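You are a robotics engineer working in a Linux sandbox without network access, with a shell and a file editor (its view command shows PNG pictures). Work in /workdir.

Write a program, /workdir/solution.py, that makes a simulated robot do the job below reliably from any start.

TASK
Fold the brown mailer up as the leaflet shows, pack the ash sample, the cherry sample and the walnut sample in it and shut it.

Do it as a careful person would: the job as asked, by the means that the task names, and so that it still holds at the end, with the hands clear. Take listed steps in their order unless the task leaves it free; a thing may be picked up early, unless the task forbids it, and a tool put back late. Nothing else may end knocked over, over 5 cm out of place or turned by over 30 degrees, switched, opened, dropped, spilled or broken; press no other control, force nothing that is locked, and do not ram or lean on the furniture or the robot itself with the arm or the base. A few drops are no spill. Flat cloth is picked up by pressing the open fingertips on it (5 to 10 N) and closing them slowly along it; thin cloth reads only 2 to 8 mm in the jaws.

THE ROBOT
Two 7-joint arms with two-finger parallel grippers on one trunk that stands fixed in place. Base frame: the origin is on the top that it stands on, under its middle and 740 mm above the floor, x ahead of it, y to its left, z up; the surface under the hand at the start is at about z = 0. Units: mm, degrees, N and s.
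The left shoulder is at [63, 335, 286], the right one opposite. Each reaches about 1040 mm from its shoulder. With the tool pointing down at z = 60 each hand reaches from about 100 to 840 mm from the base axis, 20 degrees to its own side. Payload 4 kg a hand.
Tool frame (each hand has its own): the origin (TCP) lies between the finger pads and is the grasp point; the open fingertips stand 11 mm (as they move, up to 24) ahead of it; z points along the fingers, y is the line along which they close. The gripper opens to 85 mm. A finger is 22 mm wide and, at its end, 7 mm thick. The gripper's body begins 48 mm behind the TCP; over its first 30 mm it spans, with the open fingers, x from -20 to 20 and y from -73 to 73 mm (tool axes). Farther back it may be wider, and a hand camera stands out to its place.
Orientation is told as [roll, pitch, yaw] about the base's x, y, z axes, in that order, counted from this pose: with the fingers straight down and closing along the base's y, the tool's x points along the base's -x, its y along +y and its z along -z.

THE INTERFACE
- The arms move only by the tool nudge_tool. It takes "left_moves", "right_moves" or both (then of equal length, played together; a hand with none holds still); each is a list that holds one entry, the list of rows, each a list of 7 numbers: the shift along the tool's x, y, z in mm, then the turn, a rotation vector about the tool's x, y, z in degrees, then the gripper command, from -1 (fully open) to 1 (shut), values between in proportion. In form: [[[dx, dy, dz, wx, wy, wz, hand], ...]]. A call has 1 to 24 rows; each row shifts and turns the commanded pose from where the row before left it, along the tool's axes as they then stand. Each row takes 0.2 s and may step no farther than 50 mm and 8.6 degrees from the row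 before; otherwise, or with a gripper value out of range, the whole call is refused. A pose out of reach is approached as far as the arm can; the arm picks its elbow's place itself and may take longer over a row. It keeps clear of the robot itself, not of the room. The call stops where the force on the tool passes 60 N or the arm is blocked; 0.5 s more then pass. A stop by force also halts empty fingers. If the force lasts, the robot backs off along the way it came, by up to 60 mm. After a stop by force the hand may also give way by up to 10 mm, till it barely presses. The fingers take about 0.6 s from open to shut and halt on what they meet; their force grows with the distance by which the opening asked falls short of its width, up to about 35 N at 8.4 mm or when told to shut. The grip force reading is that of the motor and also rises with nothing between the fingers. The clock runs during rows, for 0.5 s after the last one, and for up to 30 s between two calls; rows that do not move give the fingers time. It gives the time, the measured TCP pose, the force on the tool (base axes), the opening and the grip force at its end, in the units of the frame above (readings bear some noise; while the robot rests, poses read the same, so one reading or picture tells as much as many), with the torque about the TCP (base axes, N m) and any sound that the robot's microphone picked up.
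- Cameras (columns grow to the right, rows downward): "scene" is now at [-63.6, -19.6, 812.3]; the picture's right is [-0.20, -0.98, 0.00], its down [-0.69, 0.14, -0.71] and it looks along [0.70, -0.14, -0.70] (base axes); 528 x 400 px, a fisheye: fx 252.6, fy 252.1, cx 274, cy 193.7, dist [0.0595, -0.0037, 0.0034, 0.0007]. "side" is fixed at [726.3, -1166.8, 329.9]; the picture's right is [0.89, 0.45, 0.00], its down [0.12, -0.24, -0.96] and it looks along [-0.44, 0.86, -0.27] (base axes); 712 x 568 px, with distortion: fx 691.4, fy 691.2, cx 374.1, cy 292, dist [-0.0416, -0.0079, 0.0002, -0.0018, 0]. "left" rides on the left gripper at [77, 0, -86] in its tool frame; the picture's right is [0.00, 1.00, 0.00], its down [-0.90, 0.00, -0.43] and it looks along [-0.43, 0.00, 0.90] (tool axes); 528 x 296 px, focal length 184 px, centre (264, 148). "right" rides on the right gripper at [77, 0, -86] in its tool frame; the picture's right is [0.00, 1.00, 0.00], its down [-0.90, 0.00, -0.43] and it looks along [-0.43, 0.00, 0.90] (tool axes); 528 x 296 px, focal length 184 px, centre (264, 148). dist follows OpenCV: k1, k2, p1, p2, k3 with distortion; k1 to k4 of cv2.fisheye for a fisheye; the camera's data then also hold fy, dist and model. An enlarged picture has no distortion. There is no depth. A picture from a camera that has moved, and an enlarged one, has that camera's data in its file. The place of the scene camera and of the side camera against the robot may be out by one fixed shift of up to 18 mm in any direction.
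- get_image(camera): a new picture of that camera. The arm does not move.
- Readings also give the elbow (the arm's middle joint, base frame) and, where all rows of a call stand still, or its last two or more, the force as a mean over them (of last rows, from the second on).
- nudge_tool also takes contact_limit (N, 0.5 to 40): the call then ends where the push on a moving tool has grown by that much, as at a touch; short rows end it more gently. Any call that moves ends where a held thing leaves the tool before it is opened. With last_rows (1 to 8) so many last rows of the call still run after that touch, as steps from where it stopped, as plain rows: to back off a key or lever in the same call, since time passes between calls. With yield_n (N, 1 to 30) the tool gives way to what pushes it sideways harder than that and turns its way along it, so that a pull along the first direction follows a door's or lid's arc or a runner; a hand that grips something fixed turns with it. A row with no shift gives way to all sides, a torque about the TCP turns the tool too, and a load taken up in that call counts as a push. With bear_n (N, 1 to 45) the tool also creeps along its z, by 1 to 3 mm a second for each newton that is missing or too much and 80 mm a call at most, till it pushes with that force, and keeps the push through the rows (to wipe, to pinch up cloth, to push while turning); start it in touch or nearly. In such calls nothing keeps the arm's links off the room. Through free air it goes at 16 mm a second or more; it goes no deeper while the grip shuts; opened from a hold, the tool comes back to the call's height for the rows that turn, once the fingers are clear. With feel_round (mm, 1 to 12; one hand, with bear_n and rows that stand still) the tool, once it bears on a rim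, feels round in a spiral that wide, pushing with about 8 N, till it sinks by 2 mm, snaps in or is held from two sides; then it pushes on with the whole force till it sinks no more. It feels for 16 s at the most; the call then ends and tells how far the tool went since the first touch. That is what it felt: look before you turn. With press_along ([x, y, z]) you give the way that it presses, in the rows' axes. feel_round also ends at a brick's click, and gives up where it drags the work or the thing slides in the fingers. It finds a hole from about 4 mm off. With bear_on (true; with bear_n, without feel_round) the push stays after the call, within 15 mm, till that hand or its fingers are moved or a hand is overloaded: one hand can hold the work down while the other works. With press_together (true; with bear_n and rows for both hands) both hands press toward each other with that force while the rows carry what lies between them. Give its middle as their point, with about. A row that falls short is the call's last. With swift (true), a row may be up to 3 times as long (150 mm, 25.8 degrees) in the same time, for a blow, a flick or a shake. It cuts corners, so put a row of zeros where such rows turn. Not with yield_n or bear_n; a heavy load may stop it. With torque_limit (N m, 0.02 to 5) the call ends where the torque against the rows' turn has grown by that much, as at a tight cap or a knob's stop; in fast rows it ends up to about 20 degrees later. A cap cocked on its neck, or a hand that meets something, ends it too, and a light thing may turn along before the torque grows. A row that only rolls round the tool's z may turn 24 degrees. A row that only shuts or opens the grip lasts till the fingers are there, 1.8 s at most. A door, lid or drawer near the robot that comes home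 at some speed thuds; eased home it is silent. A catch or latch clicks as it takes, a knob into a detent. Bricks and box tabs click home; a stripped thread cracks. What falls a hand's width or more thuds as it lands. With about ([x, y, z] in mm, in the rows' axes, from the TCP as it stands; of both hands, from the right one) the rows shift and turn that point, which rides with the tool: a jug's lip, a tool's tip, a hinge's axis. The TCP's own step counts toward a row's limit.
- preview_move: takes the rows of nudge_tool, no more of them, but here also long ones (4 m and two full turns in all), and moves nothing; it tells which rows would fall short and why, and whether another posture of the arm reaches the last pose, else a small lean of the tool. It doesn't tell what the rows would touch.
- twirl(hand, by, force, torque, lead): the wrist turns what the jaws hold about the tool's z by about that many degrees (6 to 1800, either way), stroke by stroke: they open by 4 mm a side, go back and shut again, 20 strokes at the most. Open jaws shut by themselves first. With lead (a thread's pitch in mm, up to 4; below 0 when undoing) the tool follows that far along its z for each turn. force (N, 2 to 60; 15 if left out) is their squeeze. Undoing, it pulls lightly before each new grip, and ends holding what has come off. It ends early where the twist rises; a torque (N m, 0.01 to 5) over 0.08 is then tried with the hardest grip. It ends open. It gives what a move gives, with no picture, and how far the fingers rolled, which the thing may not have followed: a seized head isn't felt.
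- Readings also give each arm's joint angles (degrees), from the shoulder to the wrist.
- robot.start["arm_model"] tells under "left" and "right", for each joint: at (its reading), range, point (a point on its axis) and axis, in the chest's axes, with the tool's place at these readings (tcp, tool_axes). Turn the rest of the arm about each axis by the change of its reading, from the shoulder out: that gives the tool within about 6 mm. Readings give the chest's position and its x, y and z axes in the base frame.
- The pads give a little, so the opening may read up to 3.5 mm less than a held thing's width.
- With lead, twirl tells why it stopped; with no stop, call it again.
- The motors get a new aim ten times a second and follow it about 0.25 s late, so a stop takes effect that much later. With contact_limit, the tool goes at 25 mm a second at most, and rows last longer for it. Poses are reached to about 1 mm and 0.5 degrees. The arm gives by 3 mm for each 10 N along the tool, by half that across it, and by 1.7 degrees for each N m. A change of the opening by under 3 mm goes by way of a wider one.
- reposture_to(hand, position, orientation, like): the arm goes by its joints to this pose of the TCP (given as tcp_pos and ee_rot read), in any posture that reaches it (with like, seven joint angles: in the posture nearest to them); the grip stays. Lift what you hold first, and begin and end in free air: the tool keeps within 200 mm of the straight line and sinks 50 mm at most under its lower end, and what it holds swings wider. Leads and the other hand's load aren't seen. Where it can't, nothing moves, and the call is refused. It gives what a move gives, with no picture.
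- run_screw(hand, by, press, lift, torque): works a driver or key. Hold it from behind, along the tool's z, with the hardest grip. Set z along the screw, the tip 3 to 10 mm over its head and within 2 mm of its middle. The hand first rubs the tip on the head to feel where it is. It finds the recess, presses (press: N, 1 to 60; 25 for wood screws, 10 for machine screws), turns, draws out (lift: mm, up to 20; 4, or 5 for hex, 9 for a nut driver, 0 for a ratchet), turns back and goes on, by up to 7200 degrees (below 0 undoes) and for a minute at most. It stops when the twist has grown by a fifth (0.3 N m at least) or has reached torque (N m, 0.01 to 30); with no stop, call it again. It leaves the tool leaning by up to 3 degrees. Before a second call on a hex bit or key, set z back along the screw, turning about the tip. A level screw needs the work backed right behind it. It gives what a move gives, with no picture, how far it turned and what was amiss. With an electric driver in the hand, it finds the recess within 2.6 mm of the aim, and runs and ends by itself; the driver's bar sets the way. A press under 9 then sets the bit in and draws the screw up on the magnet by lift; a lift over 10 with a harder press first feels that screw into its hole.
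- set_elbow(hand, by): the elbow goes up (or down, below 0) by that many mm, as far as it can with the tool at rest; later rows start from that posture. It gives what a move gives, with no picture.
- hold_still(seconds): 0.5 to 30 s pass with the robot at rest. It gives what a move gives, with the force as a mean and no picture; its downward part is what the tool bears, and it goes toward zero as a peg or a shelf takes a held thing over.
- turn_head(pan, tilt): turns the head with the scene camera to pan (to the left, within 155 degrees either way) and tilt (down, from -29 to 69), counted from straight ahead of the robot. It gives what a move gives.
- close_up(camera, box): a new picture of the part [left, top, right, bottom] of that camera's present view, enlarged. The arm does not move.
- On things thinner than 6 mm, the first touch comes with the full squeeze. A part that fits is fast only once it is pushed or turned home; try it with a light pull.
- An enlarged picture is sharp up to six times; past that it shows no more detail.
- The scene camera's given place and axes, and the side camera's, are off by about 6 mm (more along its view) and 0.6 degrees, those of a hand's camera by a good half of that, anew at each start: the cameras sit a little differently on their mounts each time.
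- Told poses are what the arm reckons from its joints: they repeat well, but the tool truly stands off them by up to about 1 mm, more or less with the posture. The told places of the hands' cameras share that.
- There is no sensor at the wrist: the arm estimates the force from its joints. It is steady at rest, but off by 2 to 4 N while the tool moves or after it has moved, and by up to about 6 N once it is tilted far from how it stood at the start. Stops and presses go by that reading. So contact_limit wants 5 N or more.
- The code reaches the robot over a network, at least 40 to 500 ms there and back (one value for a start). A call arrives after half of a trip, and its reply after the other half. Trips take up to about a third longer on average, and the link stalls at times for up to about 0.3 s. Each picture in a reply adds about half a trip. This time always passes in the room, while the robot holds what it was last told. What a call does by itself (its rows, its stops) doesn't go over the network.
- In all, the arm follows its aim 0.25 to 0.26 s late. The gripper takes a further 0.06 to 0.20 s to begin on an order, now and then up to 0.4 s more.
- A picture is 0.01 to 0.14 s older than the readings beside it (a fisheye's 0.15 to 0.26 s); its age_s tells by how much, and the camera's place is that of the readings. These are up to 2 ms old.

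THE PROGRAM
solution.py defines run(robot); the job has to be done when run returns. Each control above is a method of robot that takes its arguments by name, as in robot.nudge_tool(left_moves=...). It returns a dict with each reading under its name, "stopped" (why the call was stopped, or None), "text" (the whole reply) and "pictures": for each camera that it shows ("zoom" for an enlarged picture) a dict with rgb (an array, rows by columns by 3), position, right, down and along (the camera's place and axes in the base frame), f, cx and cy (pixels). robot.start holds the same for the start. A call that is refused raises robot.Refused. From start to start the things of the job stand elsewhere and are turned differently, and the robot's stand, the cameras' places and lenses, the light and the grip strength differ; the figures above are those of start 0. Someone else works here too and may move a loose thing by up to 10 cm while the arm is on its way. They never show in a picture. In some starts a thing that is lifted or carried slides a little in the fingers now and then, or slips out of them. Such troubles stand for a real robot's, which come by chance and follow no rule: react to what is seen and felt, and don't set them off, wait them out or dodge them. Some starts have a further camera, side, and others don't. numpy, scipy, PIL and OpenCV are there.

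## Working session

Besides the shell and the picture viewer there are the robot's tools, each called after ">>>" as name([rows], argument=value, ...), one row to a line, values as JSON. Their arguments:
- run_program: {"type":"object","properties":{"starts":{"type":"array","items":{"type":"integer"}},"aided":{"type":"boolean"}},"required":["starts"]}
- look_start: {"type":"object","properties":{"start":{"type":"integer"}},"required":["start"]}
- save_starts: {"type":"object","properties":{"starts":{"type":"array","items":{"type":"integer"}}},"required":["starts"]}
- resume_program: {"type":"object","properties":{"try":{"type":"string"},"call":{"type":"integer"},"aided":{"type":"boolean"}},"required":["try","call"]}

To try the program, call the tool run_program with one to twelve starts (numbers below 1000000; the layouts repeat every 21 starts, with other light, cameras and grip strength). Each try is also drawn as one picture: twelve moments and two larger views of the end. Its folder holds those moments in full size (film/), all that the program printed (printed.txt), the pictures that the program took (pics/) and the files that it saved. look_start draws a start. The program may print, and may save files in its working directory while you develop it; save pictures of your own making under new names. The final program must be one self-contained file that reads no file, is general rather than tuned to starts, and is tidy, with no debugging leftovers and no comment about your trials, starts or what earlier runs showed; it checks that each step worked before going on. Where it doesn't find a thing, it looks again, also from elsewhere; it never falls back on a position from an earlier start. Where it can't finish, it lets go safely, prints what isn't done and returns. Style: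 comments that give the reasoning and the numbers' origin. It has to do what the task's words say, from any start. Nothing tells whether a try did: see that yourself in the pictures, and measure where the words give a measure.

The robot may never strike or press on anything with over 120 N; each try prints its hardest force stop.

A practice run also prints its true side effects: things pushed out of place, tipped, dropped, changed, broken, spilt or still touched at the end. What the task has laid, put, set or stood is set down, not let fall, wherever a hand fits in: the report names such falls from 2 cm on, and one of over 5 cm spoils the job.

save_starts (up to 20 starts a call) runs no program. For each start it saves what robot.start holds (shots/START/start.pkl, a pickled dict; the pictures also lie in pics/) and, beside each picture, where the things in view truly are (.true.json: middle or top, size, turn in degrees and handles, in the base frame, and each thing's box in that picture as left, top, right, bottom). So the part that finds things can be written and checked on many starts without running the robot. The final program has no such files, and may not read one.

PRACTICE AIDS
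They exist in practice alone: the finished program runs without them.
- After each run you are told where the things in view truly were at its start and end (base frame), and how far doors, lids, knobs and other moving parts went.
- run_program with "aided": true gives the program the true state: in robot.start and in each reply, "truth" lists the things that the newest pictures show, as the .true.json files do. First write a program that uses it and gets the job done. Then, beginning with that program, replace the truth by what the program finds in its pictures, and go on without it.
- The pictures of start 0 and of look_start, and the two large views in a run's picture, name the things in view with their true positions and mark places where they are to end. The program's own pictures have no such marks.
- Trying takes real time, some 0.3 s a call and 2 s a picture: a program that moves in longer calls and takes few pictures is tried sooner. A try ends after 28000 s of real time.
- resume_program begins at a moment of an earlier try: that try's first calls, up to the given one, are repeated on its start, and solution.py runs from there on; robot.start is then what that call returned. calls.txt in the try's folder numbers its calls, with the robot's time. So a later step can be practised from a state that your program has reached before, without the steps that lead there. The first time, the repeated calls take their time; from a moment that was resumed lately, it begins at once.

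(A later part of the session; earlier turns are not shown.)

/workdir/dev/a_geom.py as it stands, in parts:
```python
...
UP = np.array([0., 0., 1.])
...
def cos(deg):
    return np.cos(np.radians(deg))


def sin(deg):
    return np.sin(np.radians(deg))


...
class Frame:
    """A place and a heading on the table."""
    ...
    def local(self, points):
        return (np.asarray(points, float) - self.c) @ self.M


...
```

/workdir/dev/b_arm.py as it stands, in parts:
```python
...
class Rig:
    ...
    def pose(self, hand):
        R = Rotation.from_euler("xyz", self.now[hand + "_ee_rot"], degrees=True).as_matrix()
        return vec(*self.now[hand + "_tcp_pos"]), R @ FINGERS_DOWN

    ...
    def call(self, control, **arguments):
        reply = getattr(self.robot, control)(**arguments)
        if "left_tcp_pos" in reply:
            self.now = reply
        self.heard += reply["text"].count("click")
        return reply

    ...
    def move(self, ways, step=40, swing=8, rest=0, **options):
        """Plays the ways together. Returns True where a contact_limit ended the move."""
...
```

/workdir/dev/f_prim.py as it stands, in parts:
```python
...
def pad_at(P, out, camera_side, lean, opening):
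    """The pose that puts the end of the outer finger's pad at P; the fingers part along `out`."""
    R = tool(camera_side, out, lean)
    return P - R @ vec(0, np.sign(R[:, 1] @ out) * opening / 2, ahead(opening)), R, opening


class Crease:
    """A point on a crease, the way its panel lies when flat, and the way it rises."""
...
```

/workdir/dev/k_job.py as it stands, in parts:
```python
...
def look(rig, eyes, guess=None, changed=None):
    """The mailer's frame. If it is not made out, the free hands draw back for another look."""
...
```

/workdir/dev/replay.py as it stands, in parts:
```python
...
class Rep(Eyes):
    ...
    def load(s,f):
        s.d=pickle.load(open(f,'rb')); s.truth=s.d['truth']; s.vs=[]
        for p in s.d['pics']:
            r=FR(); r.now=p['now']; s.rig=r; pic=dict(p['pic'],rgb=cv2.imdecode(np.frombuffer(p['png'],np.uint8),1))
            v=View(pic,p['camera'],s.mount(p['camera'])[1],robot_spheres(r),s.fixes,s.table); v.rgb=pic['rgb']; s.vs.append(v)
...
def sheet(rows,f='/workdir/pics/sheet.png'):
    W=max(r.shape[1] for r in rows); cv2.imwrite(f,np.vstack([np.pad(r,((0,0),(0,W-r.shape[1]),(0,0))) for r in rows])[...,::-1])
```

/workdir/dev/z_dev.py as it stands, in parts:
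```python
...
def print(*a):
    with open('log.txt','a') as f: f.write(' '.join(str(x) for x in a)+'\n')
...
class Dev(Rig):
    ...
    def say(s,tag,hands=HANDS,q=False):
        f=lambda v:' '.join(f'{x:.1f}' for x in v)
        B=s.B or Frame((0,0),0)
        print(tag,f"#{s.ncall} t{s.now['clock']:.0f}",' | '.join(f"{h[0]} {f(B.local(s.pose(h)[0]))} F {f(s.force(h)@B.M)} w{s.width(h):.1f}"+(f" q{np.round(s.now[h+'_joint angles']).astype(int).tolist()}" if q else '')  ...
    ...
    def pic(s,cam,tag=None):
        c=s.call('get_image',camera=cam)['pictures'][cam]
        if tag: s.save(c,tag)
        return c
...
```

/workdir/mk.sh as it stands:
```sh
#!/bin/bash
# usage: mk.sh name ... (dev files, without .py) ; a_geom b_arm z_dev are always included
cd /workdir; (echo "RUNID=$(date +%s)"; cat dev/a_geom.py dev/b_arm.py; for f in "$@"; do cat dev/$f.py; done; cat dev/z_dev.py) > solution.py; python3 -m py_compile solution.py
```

View /workdir/runs/058_start6/film.png

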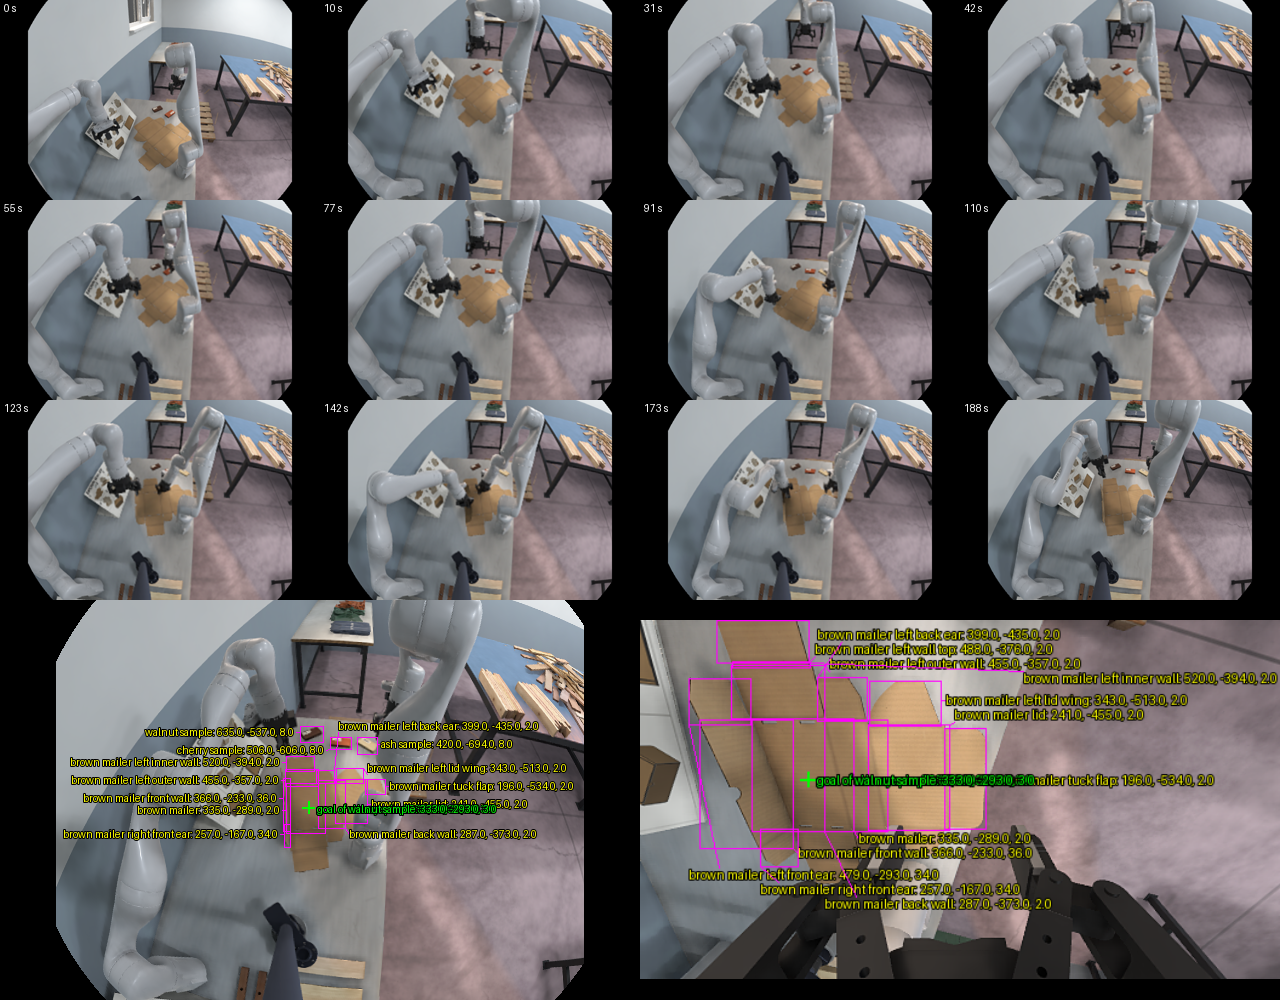

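```bash
cd /workdir && cat runs/058_start6/printed.txt | tail -20 | cut -c1-400; python3 - <<'E'
import cv2,numpy as np,glob
fs=['runs/058_start6/film/10_173s.png','runs/058_start4/film/11_414s.png','runs/058_start4/film/10_334s.png']+sorted(glob.glob('runs/058_start5/film/*'))[-1:]
ims=[cv2.resize(cv2.imread(f),(792,600)) for f in fs]
cv2.imwrite('pics/sheet.png',np.vstack([np.hstack(ims[:2]),np.hstack(ims[2:])]))
import pickle
for s in (0,2,3,4,5,6):
    print('start',s)
    for f in sorted(glob.glob(f'runs/058_start{s}/v*_mailer.pkl'))[:16]:
        d=pickle.load(open(f,'rb')); n=d['pics'][-1]['now']
        print('  ',f[-15:-11],round(n['clock']),np.round(n['left_joint angles']).astype(int),np.round(n['left_elbow']).astype(int),np.round(n['right_joint angles']).astype(int),np.round(n['right_elbow']).astype(int),np.round(n['left_wrist_force']).astype(int),np.round(n['right_wrist_force']).astype(int))
E
```

```text
start 0
   v023 214 [ 49  41  -8  83 -11  50 -18] [247 126 603] [-56  24 -29 131 -26  30  23] [ 149 -474  671] [-1  0  0] [1 0 0]
   v024 271 [  64   68   16   45  -25   65 -110] [235 -18 445] [-92  59 -20 106 -21  62  63] [  40 -688  507] [-1  9 28] [1 1 3]
   v025 282 [  74   56   15   72  -25   51 -111] [165  -3 520] [-73  62 -23  81 -28  70  44] [ 165 -686  485] [-4 10 30] [2 1 2]
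   v026 310 [  74   56   15   72  -25   51 -111] [165  -4 520] [-14  71  -4  44   0 108  -5] [ 445 -431  422] [-4  8 29] [1 0 1]
   v027 341 [  74   56   15   72  -25   50 -111] [165  -4 520] [-22  72 -19  47  -1 103  28] [ 426 -486  422] [-4  7 29] [0 0 2]
   v028 374 [  73   56   15   72  -25   50 -110] [165  -4 520] [-21  39 -21 107   8  50  58] [ 302 -430  615] [-4  6 29] [-1 -2  6]
   v029 423 [  80   31   22   87  -13   64 -116] [102 116 646] [-39  35 -31 126   8  18  66] [ 245 -485  631] [0 0 0] [1 0 0]
   v030 428 [  80   31   22   86  -13   65 -116] [103 114 645] [-46  35 -23 123   1  16  56] [ 223 -505  632] [-1 -1  0] [2 2 0]
   v031 433 [  80   31   22   86  -13   65 -116] [103 114 645] [-55  23 -29 120  -3  31  59] [ 149 -466  674] [0 0 0] [1 1 0]
   v032 449 [  72   31   -4  123  -39  -16 -151] [132 127 647] [-11  36   5 120  -7  24 -40] [ 305 -381  624] [-1  1  0] [-6  1 30]
   v033 475 [  43   47  -27  126  -11  -33 -149] [287 125 575] [-11  36   4 120  -7  23 -40] [ 305 -382  624] [-1 -2  0] [-4  2 30]
   v034 506 [  71   43    2  126  -19  -33 -122] [157  61 594] [-11  36   4 120  -7  23 -40] [ 305 -381  624] [-1  0  1] [-4  2 31]
   v035 540 [  62   54   -6   69    9   43 -100] [223  34 536] [-11  36   4 120  -8  23 -40] [ 305 -382  624] [0 2 3] [-3  1 30]
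   v036 612 [  72   68    0   38   15   77 -104] [188 -38 444] [-33  27 -13  93   7  61  47] [ 216 -438  661] [2 0 3] [0 1 0]
   v037 618 [  73   56    1   65   16   63 -109] [170  -3 519] [-33  27 -13  93   7  61  47] [ 216 -438  661] [0 0 1] [0 1 0]
   v038 624 [ 56  31  -6  92   4  57 -93] [183 156 648] [-33  27 -13  93   7  61  47] [ 216 -438  661] [-1  2 -1] [0 1 1]
start 2
   v026 199 [ 48  41  -8  83 -10  50 -18] [248 128 603] [-57  24 -30 132 -26  29  22] [ 145 -474  672] [-2 -1 -2] [0 0 1]
   v027 250 [  64   67   16   45  -24   65 -109] [235 -18 446] [-93  58 -21 106 -20  61  63] [  34 -687  508] [-5  8 29] [ 1 -1  1]
   v028 259 [  74   56   15   72  -24   51 -111] [164  -4 519] [-73  62 -24  81 -28  70  44] [ 160 -687  484] [-7 12 30] [ 0 -1  0]
   v029 284 [  74   56   15   72  -25   51 -111] [164  -4 519] [-14  71  -4  45   1 108  -5] [ 444 -434  422] [-7  9 29] [-1  1 -2]
   v030 311 [  74   56   15   72  -25   50 -111] [164  -4 519] [-23  71 -19  48  -1 102  27] [ 424 -489  424] [-6  7 29] [-2  1 -3]
   v031 341 [  74   56   15   72  -25   50 -111] [165  -4 519] [-22  39 -22 108   9  49  57] [ 300 -434  615] [-6  5 28] [-2  2  1]
   v032 382 [  80   31   22   87  -12   65 -116] [104 115 645] [-39  35 -31 127  10  18  65] [ 242 -485  632] [ 0  0 -1] [2 0 0]
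   v033 386 [  80   31   22   86  -12   65 -116] [104 115 645] [-46  35 -24 123   2  16  55] [ 220 -506  633] [ 0  0 -1] [-1  1  0]
   v034 390 [  80   31   22   86  -12   65 -116] [104 114 645] [-56  23 -31 120  -2  31  59] [ 145 -468  674] [ 0  0 -1] [0 0 0]
   v035 402 [  72   31   -4  122  -40  -16 -150] [132 127 647] [-11  36   4 121  -6  23 -41] [ 304 -382  625] [-3 -3 -1] [-7  2 29]
   v036 428 [  43   47  -27  126  -10  -33 -149] [289 127 575] [-11  36   4 120  -6  23 -41] [ 304 -383  624] [-2 -3 -2] [-6  2 29]
   v037 456 [  71   43    2  127  -19  -34 -122] [158  62 595] [-11  36   4 120  -6  23 -41] [ 304 -383  624] [-2 -2 -1] [-6  3 30]
   v038 487 [  62   53   -6   70   10   42 -101] [222  34 537] [-11  36   4 120  -6  23 -41] [ 304 -383  624] [-1 -4  1] [-4  0 29]
   v039 551 [  72   68    2   39   13   77 -104] [183 -40 444] [-34  27 -14  93   7  61  47] [ 215 -440  661] [ 0 -1  1] [-1  1 -1]
   v040 553 [  74   56    3   65   14   62 -108] [165  -5 519] [-34  27 -14  93   7  61  47] [ 215 -440  661] [ 0 -2 -1] [-1  1  0]
   v041 558 [ 58  30  -4  93   3  57 -92] [178 154 649] [-34  27 -14  93   7  61  47] [ 215 -440  661] [-1 -1 -1] [ 0 -1  0]
start 3
   v019 152 [ 48  41  -9  83 -10  50 -19] [250 128 602] [-57  25 -29 131 -26  29  23] [ 150 -478  669] [-1  2  0] [ 1  1 -3]
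   v020 202 [  64   68   15   44  -24   65 -111] [236 -18 445] [-91  59 -20 105 -21  63  62] [  46 -688  506] [-3  9 30] [ 2  0 -2]
   v021 211 [  73   56   14   71  -24   51 -112] [168  -3 519] [-72  63 -23  80 -28  71  43] [ 171 -685  482] [-6 12 30] [ 3 -1 -2]
   v022 236 [  73   56   14   72  -24   51 -112] [168  -3 519] [-13  72  -4  43   0 110  -5] [ 449 -427  415] [-4 10 29] [3 4 1]
   v023 262 [  73   56   14   71  -24   51 -112] [168  -3 519] [-22  72 -19  45  -1 104  28] [ 430 -483  416] [-6  9 29] [ 3  2 -2]
   v024 290 [  73   56   14   71  -24   51 -112] [168  -3 519] [-21  39 -21 107   9  50  58] [ 304 -431  613] [-4  7 31] [-2  2  2]
   v025 332 [  80   31   21   87  -12   64 -118] [104 116 646] [-38  35 -30 126   9  19  66] [ 247 -481  631] [-2  0  1] [1 2 3]
   v026 337 [  80   31   21   86  -12   65 -118] [105 114 644] [-44  34 -22 123   0  16  55] [ 224 -499  635] [-1  1  3] [ 1  0 -1]
   v027 340 [  80   31   21   86  -12   65 -118] [105 114 644] [-53  22 -29 120  -3  32  59] [ 149 -461  676] [-1  0  2] [ 2  0 -2]
   v028 352 [  72   31   -2  123  -36  -15 -154] [130 128 648] [-10  36   5 120  -7  24 -41] [ 306 -378  624] [-1  0  3] [-6  2 30]
   v029 375 [  44   46  -25  126   -8  -33 -152] [282 123 577] [-10  36   5 120  -7  24 -41] [ 306 -378  624] [ 0 -1  3] [-7  1 30]
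   v030 401 [  71   43    3  127  -17  -33 -123] [158  62 595] [-10  36   5 120  -7  23 -41] [ 306 -379  624] [-1  0  1] [-5  1 29]
   v031 431 [  60   54  -10   70   13   42 -102] [233  40 537] [-10  36   5 120  -7  23 -41] [ 306 -379  624] [-1  1  3] [-2  1 31]
   v032 495 [  72   68    0   39   16   77 -105] [189 -38 445] [-33  27 -13  93   6  61  47] [ 214 -438  662] [-4  0  2] [ 1  1 -2]
   v033 498 [  73   56    0   65   17   62 -110] [170  -2 519] [-33  27 -13  93   6  61  47] [ 214 -438  662] [0 0 2] [ 0  1 -2]
   v034 504 [ 56  31  -7  92   5  57 -94] [184 156 648] [-33  27 -13  93   6  61  47] [ 214 -438  662] [0 0 1] [0 0 0]
start 4
   v013 114 [ 48  41  -9  83 -10  50 -18] [250 128 603] [-57  24 -30 132 -26  28  22] [ 147 -474  672] [ 0 -2  0] [ 0 -2  0]
   v014 165 [  64   68   16   45  -24   65 -109] [237 -17 445] [-93  59 -21 107 -20  61  62] [  35 -687  507] [-2  7 29] [ 2 -3  2]
   v015 174 [  73   56   15   72  -24   50 -110] [167  -2 521] [-74  62 -25  82 -28  69  44] [ 160 -688  484] [-5 11 29] [ 3 -4  2]
   v016 200 [  73   56   15   72  -24   50 -110] [167  -2 521] [-14  71  -4  44   0 108  -6] [ 445 -432  421] [-5  7 30] [ 1 -1  1]
   v017 226 [  73   56   15   72  -24   50 -110] [168  -2 521] [-22  72 -19  47  -1 103  27] [ 427 -487  420] [-5  6 29] [ 2 -2  1]
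   v018 254 [  73   56   15   72  -24   50 -110] [168  -2 521] [-22  39 -22 107   9  50  57] [ 303 -433  614] [-4  5 29] [ 1 -1  2]
   v019 294 [  80   30   22   87  -12   64 -115] [105 119 647] [-38  35 -31 127   9  18  64] [ 245 -483  631] [-1 -1  0] [ 1 -2  0]
   v020 298 [  79   31   22   87  -12   65 -115] [105 118 646] [-46  35 -24 123   2  16  55] [ 222 -506  632] [-2  0 -1] [ 1 -1  0]
   v021 301 [  79   31   22   87  -12   65 -115] [106 118 646] [-56  23 -31 120  -2  31  59] [ 147 -468  674] [-2 -1 -1] [ 0 -2 -1]
   v022 314 [  72   31   -3  122  -40  -16 -151] [130 127 648] [-10  36   4 120  -6  23 -41] [ 305 -381  624] [ 0 -1  0] [-7  1 31]
   v023 337 [  44   47  -27  126  -12  -34 -149] [283 122 576] [-10  36   4 120  -6  23 -41] [ 305 -381  624] [ 0 -1 -1] [-6  1 30]
   v024 364 [  72   43    3  127  -19  -33 -122] [153  60 595] [-10  36   4 120  -6  23 -41] [ 305 -381  624] [ 1 -2  0] [-4  1 30]
   v025 395 [  62   53   -6   70    9   42 -100] [222  34 538] [-11  36   4 120  -6  23 -41] [ 304 -383  624] [ 0 -2  1] [-2  0 31]
start 5
   v018 202 [ 48  41 -10  83  -9  50 -19] [251 129 603] [-56  24 -29 131 -26  30  22] [ 149 -474  671] [ 1  0 -1] [ 0 -1  2]
   v019 262 [  64   68   15   44  -24   65 -110] [239 -16 445] [-92  59 -20 106 -21  62  63] [  41 -688  507] [-2  7 28] [ 0 -1  2]
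   v020 275 [  73   56   14   72  -24   50 -112] [167  -2 521] [-73  62 -24  81 -28  70  44] [ 165 -686  484] [-5 12 31] [-1 -1  1]
   v021 304 [  73   56   14   72  -24   50 -112] [167  -3 520] [-14  72  -4  43   0 109  -5] [ 446 -432  418] [-4  9 28] [ 2 -2  3]
   v022 336 [  73   56   14   72  -24   50 -112] [167  -3 520] [-22  72 -19  46  -1 104  27] [ 428 -487  417] [-2  7 29] [0 0 2]
   v023 371 [  73   56   14   72  -24   50 -112] [167  -3 520] [-22  39 -21 107   8  50  58] [ 303 -433  614] [-2  6 29] [-1  1  4]
   v024 423 [  80   31   21   86  -12   65 -118] [105 116 645] [-38  35 -31 126   9  18  66] [ 246 -484  631] [ 1 -1  0] [ 0 -1  4]
   v025 429 [  80   31   21   86  -12   65 -118] [106 114 644] [-45  34 -22 123   1  16  55] [ 223 -501  634] [ 2 -1  0] [1 0 1]
   v026 434 [  80   31   21   86  -12   65 -118] [106 114 644] [-54  23 -29 120  -3  31  59] [ 148 -463  675] [1 0 1] [2 0 0]
   v027 451 [  73   31   -2  123  -35  -16 -155] [129 127 648] [-10  36   5 120  -7  24 -41] [ 305 -381  624] [0 0 1] [-5  0 30]
   v028 479 [  44   47  -26  126   -9  -33 -151] [285 124 576] [-10  36   5 120  -7  23 -41] [ 305 -380  624] [2 1 1] [-4 -1 29]
   v029 510 [  70   43    2  127  -17  -34 -122] [161  63 595] [-10  36   5 120  -7  23 -41] [ 305 -381  624] [ 2 -1  1] [-3  0 30]
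   v030 546 [  61   54   -9   70   12   43 -102] [230  38 537] [-10  36   5 120  -7  23 -41] [ 305 -381  624] [1 0 3] [-2 -1 30]
start 6
   v014 158 [ 48  41  -9  83 -10  50 -19] [250 128 602] [-57  24 -30 132 -26  29  23] [ 147 -475  671] [0 0 1] [ 1  0 -2]
```

View /workdir/pics/sheet.png

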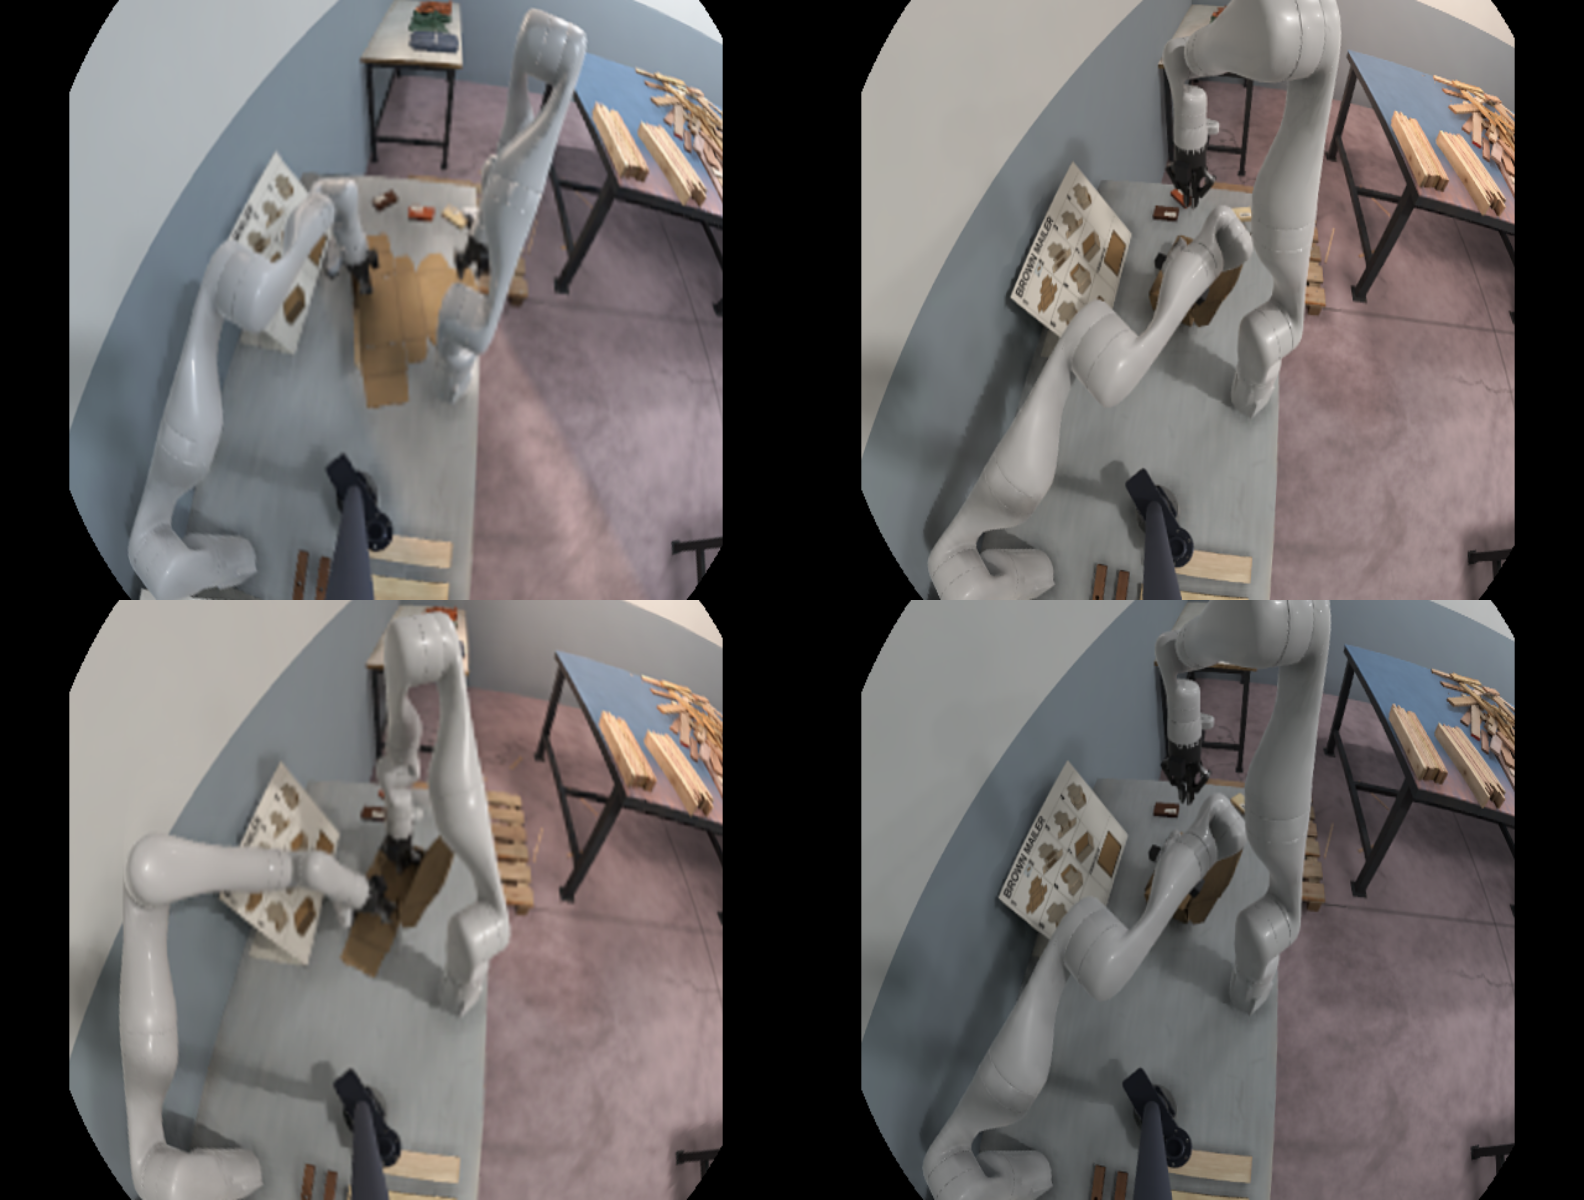

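```bash
cd /workdir && python3 - <<'E'
import pickle
for f in ('runs/058_start6/v014_mailer.pkl','runs/058_start5/v030_mailer.pkl','runs/058_start4/v025_mailer.pkl'):
    d=pickle.load(open(f,'rb')); print(d['B'])
E
sed -n 90,103p runs/058_start6/calls.txt; ls runs/058_start6/pics | tail -3
```

```text
(array([ 330.84548573, -293.42742607,    0.        ]), 150.51628236105284)
(array([ 399.70548807, -369.49331663,    0.        ]), 119.20634126098798)
(array([ 399.37187905, -370.89362979,    0.        ]), 119.09807739899526)
90 155.7 s nudge_tool
91 156.7 s nudge_tool
92 158.0 s nudge_tool
93 158.4 s close_up
94 158.9 s get_image
95 159.5 s get_image
96 163.0 s nudge_tool
97 167.0 s nudge_tool
98 168.5 s nudge_tool
99 170.1 s nudge_tool
100 172.8 s nudge_tool
101 174.6 s nudge_tool
102 177.2 s nudge_tool
103 178.7 s nudge_tool
115_left.png
116_right.json
116_right.png
```

```bash
cd /workdir && cat > dev/e30.py <<'E'
def main(b):
    B=b.B=Frame((330.84548573,-293.42742607),150.51628236105284); U,V=B.U,B.V
    print(b.now['text'])
    crease=Crease(B(-55,250.4,1.5),V)
    def at(r,z): return pad_at(crease.point*[1,1,0]+crease.flat*r+z*UP,crease.flat,-U,6,50)
    b.aim['right']=at(54,-1.5)[:2]; b.opening['right']=50
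    radius=lambda a:61-np.interp(a,(25,60),(7,5))
    way=[at(radius(a)*cos(a),radius(a)*sin(a)) for a in np.arange(0,71,5)]
    try: b.move({'right':way},rest=5)
    except Trouble as t: print(t)
    print(b.now['text']); b.say('after')
    for i in range(4): b.call('hold_still',seconds=.5); b.say('rest')
    b.look('after',at=(0,60,60),half=300,cam='scene'); b.pic('left','left'); b.pic('right','right')
E
./mk.sh c_blank h_model d_steer f_prim e30
```

```text
(no output)
```

>>> resume_program(try="058_start6", call=101, aided=true)

```text
start 6: the program ran to its end; ended at 188 s after 9 calls; force stops 0; side effects: sample box is still touched; sample box flap is still touched; picture: runs/059_start6/film.png
truly, at the start (base frame, mm): brown mailer middle [288.0, -393.0, 2.0], turned -80.0 degrees; ash sample middle [420.0, -694.0, 8.0], turned 10.0 degrees; brown mailer inside top [292.0, -392.0, 3.0], turned -80.0 degrees; cherry sample middle [515.0, -591.0, 8.0], turned -83.0 degrees; walnut sample middle [635.0, -537.0, 8.0], turned 85.0 degrees; leaflet middle [589.0, -114.0, 133.0], turned -46.0 degrees; brown mailer right back ear middle [403.0, -502.0, 2.0], turned to 0.0 degrees (shut 90.0, open 0.0); brown mailer right lid wing middle [496.0, -476.0, 2.0], turned to 0.0 degrees (shut 90.0, open 0.0); brown mailer right inner wall middle [325.0, -602.0, 2.0], turned to 0.0 degrees (shut 90.0, open 0.0); brown mailer right wall top middle [318.0, -566.0, 2.0], turned to 0.0 degrees (shut 90.0, open 0.0); brown mailer left inner wall middle [251.0, -183.0, 2.0], turned to 0.0 degrees (shut 90.0, open 0.0); brown mailer right outer wall middle [312.0, -529.0, 2.0], turned to 0.0 degrees (shut 90.0, open 0.0); brown mailer left back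 ear middle [359.0, -251.0, 2.0], turned to 0.0 degrees (shut 90.0, open 0.0); brown mailer left wall top middle [257.0, -219.0, 2.0], turned to 0.0 degrees (shut 90.0, open 0.0); brown mailer left lid wing middle [455.0, -243.0, 2.0], turned to 0.0 degrees (shut 90.0, open 0.0); brown mailer left outer wall middle [264.0, -257.0, 2.0], turned to 0.0 degrees (shut 90.0, open 0.0)
truly, at the end (base frame, mm): brown mailer middle [335.0, -292.0, 2.0], turned 150.0 degrees; ash sample middle [420.0, -694.0, 8.0], turned 10.0 degrees; brown mailer inside top [333.0, -295.0, 3.0], turned 150.0 degrees; cherry sample middle [506.0, -606.0, 8.0], turned 45.0 degrees; walnut sample middle [635.0, -537.0, 8.0], turned 85.0 degrees; brown mailer front wall middle [367.0, -236.0, 36.0], turned to 85.0 degrees (shut 90.0, open 0.0); brown mailer tuck flap middle [204.0, -521.0, 29.0], turned to 63.4 degrees (shut 90.0, open 0.0); brown mailer left front ear middle [479.0, -296.0, 34.0], turned to -7.8 degrees (shut 90.0, open 0.0); brown mailer left outer wall middle [455.0, -360.0, 2.0], turned to 0.7 degrees (shut 90.0, open 0.0); brown mailer lid middle [241.0, -457.0, 2.0], turned to -0.0 degrees (shut 90.0, open 0.0); brown mailer left lid wing middle [343.0, -516.0, 2.0], turned to 0.1 degrees (shut 90.0, open 0.0); brown mailer left wall top middle [488.0, -379.0, 2.0], turned to 0.1 degrees (shut 90.0, open 0.0); brown mailer back wall middle [287.0, -375.0, 2.0], turned to -0.0 degrees (shut 90.0, open 0.0); brown mailer left back ear middle [399.0, -437.0, 2.0], turned to 0.3 degrees (shut 90.0, open 0.0); brown mailer left inner wall middle [520.0, -397.0, 3.0], turned to 0.0 degrees (shut 90.0, open 0.0); brown mailer right front ear middle [258.0, -170.0, 34.0],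 turned to -7.8 degrees (shut 90.0, open 0.0)
truly, parts that move: brown mailer right back ear turns from 90 (shut) to 0 (open) degrees: 0 at the start, 0 to 0.1 on the way, 0.1 at the end; brown mailer right lid wing turns from 90 (shut) to 0 (open) degrees: 0 at the start, 0 to 0 on the way, 0 at the end; brown mailer right inner wall turns from 90 (shut) to 0 (open) degrees: 0 at the start, 0 to 0 on the way, -0 at the end; brown mailer right wall top turns from 90 (shut) to 0 (open) degrees: 0 at the start, 0 to 0 on the way, -0 at the end; brown mailer left inner wall turns from 90 (shut) to 0 (open) degrees: 0 at the start, 0 to 0.1 on the way, 0 at the end; brown mailer right outer wall turns from 90 (shut) to 0 (open) degrees: 0 at the start, 0 to 0.4 on the way, 0 at the end; brown mailer left back ear turns from 90 (shut) to 0 (open) degrees: 0 at the start, 0 to 0.3 on the way, 0.3 at the end; brown mailer left wall top turns from 90 (shut) to 0 (open) degrees: 0 at the start, 0 to 0.3 on the way, 0.1 at the end
```

```bash
cd /workdir; cut -c1-300 runs/059_start6/log.txt
```

```text
clock: 174.6
left_tcp_pos: [387.6, -299.0, 28.4]
left_ee_rot: [0.5, -8.9, -119.5]
left_wrist_force: [-6.2, 7.2, 28.2]
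left_still pressing with: 30
left_ft_torque: [0.79, -0.47, 0.1]
left_gripper_width: 0.0
left_gripper_force: 24.8
left_joint angles: [63.9, 67.7, 15.0, 43.9, -23.5, 66.1, -110.1]
left_elbow: [236.9, -18.0, 444.1]
right_tcp_pos: [238.3, -572.0, 23.2]
right_ee_rot: [-5.3, 0.1, 150.0]
right_wrist_force: [-6.7, -10.4, 0.3]
right_ft_torque: [-0.28, 0.17, -0.09]
right_gripper_width: 52.4
right_gripper_force: 6.4
right_joint angles: [-64.3, 34.2, -7.4, 131.5, -2.0, 16.9, 30.0]
right_elbow: [157.0, -545.0, 634.1]
right joints allow a turn about the tool's z of: [280.0, -220.0]
chest position: [-0.1, 0.0, 285.7]
chest axes: [[1.0, -0.0001, 0.0003], [0.0001, 1.0, -0.0003], [-0.0003, 0.0003, 1.0]]
head pan, tilt: [-37.9, 54.9]
clock: 179.5
left_tcp_pos: [390.3, -299.4, 28.2]
left_ee_rot: [0.9, -8.8, -119.5]
left_wrist_force: [-3.0, 6.5, 28.9]
left_mean force: [-3.05, 6.2, 28.95]
left_still pressing with: 30
left_ft_torque: [0.73, -0.37, 0.13]
left_gripper_width: 0.0
left_gripper_force: 25.3
left_joint angles: [63.9, 67.7, 15.1, 43.8, -23.4, 65.8, -110.0]
left_elbow: [236.9, -18.0, 444.1]
right_tcp_pos: [257.4, -539.2, 79.3]
right_ee_rot: [-5.3, 0.2, 150.2]
right_wrist_force: [-3.4, -6.1, 6.3]
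right_mean force: [-3.35, -6.2, 6.19]
right_ft_torque: [-0.38, 0.25, 0.02]
right_gripper_width: 51.9
right_gripper_force: 4.7
right_joint angles: [-58.9, 23.5, -8.5, 132.0, -3.5, 26.6, 24.4]
right_elbow: [142.0, -476.0, 672.0]
right joints allow a turn about the tool's z of: [270.0, -230.0]
chest position: [-0.1, 0.0, 285.7]
chest axes: [[1.0, 0.0, 0.0004], [0.0, 1.0, -0.0004], [-0.0004, 0.0004, 1.0]]
head pan, tilt: [-37.9, 54.9]
after #1 t180 l -54.7 -24.1 28.2 F 5.8 -4.2 28.9 w0.0 | r -57.0 250.1 79.3 F -0.0 7.0 6.3 w51.9
rest #2 t181 l -54.7 -24.0 28.2 F 5.8 -4.0 29.2 w0.0 | r -57.1 250.0 79.3 F -0.0 6.8 6.4 w51.9
rest #3 t182 l -54.7 -24.0 28.3 F 5.6 -3.8 28.8 w0.0 | r -57.1 250.0 79.3 F 0.1 6.7 6.4 w51.9
rest #4 t184 l -54.7 -24.0 28.3 F 5.9 -3.9 28.9 w0.0 | r -57.1 250.0 79.3 F 0.0 6.7 6.4 w51.9
rest #5 t185 l -54.8 -24.0 28.3 F 5.6 -3.7 28.9 w0.0 | r -57.1 250.0 79.3 F 0.1 6.7 6.5 w51.9
  > after tuc=63 fro=85 Lfroear=-8 Rfroear=-8 | box -3 -3 2 yaw -1 tilt 0
```

```bash
cd /workdir && grep -H "passed its limit" runs/*/log.txt | grep STOP | cut -c1-170; ls runs | wc -l
```

```text
runs/058_start4/log.txt:   STOP #224 nudge_tool stopped in row 11 (right hand): the force on the tool passed its limit at 60 N (the readings are from after the stop); the
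runs/058_start5/log.txt:   STOP #250 nudge_tool stopped in row 15 (right hand): the force on the tool passed its limit at 60 N (the readings are from after the stop); the
runs/058_start6/log.txt:   STOP #102 nudge_tool stopped in row 9 (left hand): the force on the tool passed its limit at 60 N (the readings are from after the stop); the c
78
```

```bash
cd /workdir; cat > dev/e30.py <<'E'
def main(b):
    B=b.B=Frame((330.84548573,-293.42742607),150.51628236105284); U,V=B.U,B.V
    print(b.now['text']); print(b.now['stopped']); print([k for k in b.now])
    b.say('start'); b.look('after',at=(0,60,60),half=300,cam='scene')
    b.call('hold_still',seconds=.5); b.say('rest')
    R=b.pose('left')[1]
    r=b.call("nudge_tool", left_moves=[[[0, 0, 0, 0, 0, 0, 1]] * 4], bear_n=30, bear_on=True, press_along=(R.T @ -UP).tolist()); b.say('pressed')
    crease=Crease(B(-55,250.4,1.5),V)
    def at(r,z): return pad_at(crease.point*[1,1,0]+crease.flat*r+z*UP,crease.flat,-U,6,50)
    b.opening['right']=50
    radius=lambda a:61-np.interp(a,(25,60),(7,5))
    way=[at(radius(a)*cos(a),radius(a)*sin(a)) for a in np.arange(35,71,5)]
    try: b.move({'right':way},rest=5)
    except Trouble as t: print(t)
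    b.say('after'); print(B.local(b.aim['right'][0]))
    b.look('after',at=(0,60,60),half=300,cam='scene')
E
./mk.sh c_blank h_model d_steer f_prim e30
```

```text
(no output)
```

>>> resume_program(try="058_start6", call=102, aided=true)

```text
start 6: the program ran to its end; ended at 186 s after 6 calls; force stops 1, the hardest at 60 N; side effects: sample box is still touched; picture: runs/060_start6/film.png
truly, at the start (base frame, mm): brown mailer middle [288.0, -393.0, 2.0], turned -80.0 degrees; ash sample middle [420.0, -694.0, 8.0], turned 10.0 degrees; brown mailer inside top [292.0, -392.0, 3.0], turned -80.0 degrees; cherry sample middle [515.0, -591.0, 8.0], turned -83.0 degrees; walnut sample middle [635.0, -537.0, 8.0], turned 85.0 degrees; leaflet middle [589.0, -114.0, 133.0], turned -46.0 degrees; brown mailer right back ear middle [403.0, -502.0, 2.0], turned to 0.0 degrees (shut 90.0, open 0.0); brown mailer right lid wing middle [496.0, -476.0, 2.0], turned to 0.0 degrees (shut 90.0, open 0.0); brown mailer right inner wall middle [325.0, -602.0, 2.0], turned to 0.0 degrees (shut 90.0, open 0.0); brown mailer right wall top middle [318.0, -566.0, 2.0], turned to 0.0 degrees (shut 90.0, open 0.0); brown mailer left inner wall middle [251.0, -183.0, 2.0], turned to 0.0 degrees (shut 90.0, open 0.0); brown mailer right outer wall middle [312.0, -529.0, 2.0], turned to 0.0 degrees (shut 90.0, open 0.0); brown mailer left back ear middle [359.0, -251.0, 2.0], turned to 0.0 degrees (shut 90.0, open 0.0); brown mailer left wall top middle [257.0, -219.0, 2.0], turned to 0.0 degrees (shut 90.0, open 0.0); brown mailer left lid wing middle [455.0, -243.0, 2.0], turned to 0.0 degrees (shut 90.0, open 0.0); brown mailer left outer wall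 middle [264.0, -257.0, 2.0], turned to 0.0 degrees (shut 90.0, open 0.0)
truly, at the end (base frame, mm): brown mailer middle [336.0, -291.0, 2.0], turned 150.0 degrees; ash sample middle [420.0, -694.0, 8.0], turned 10.0 degrees; brown mailer inside top [334.0, -294.0, 3.0], turned 150.0 degrees; cherry sample middle [506.0, -606.0, 8.0], turned 45.0 degrees; walnut sample middle [635.0, -537.0, 8.0], turned 85.0 degrees; brown mailer front wall middle [368.0, -235.0, 36.0], turned to 84.7 degrees (shut 90.0, open 0.0); brown mailer left front ear middle [480.0, -294.0, 34.0], turned to -7.8 degrees (shut 90.0, open 0.0); brown mailer left outer wall middle [456.0, -359.0, 2.0], turned to 0.2 degrees (shut 90.0, open 0.0); brown mailer tuck flap middle [197.0, -535.0, 2.0], turned to 0.8 degrees (shut 90.0, open 0.0); brown mailer lid middle [242.0, -456.0, 2.0], turned to -0.0 degrees (shut 90.0, open 0.0); brown mailer left lid wing middle [344.0, -515.0, 2.0], turned to 0.1 degrees (shut 90.0, open 0.0); brown mailer left wall top middle [489.0, -378.0, 2.0], turned to 0.2 degrees (shut 90.0, open 0.0); brown mailer back wall middle [288.0, -374.0, 2.0], turned to -0.0 degrees (shut 90.0, open 0.0); brown mailer left back ear middle [400.0, -436.0, 2.0], turned to 0.3 degrees (shut 90.0, open 0.0); brown mailer left inner wall middle [521.0, -396.0, 2.0], turned to 0.1 degrees (shut 90.0, open 0.0); brown mailer right front ear middle [259.0, -168.0, 34.0], turned to -7.8 degrees (shut 90.0, open 0.0)
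truly, parts that move: brown mailer right back ear turns from 90 (shut) to 0 (open) degrees: 0 at the start, 0 to 0 on the way, 0 at the end; brown mailer right lid wing turns from 90 (shut) to 0 (open) degrees: 0 at the start, 0 to 0 on the way, 0 at the end; brown mailer right inner wall turns from 90 (shut) to 0 (open) degrees: 0 at the start, 0 to 0 on the way, 0 at the end; brown mailer right wall top turns from 90 (shut) to 0 (open) degrees: 0 at the start, 0 to 0 on the way, 0 at the end; brown mailer left inner wall turns from 90 (shut) to 0 (open) degrees: 0 at the start, 0 to 0.1 on the way, 0.1 at the end; brown mailer right outer wall turns from 90 (shut) to 0 (open) degrees: 0 at the start, 0 to 0 on the way, 0 at the end; brown mailer left back ear turns from 90 (shut) to 0 (open) degrees: 0 at the start, 0 to 0.3 on the way, 0.3 at the end; brown mailer left wall top turns from 90 (shut) to 0 (open) degrees: 0 at the start, 0 to 0.2 on the way, 0.2 at the end
```

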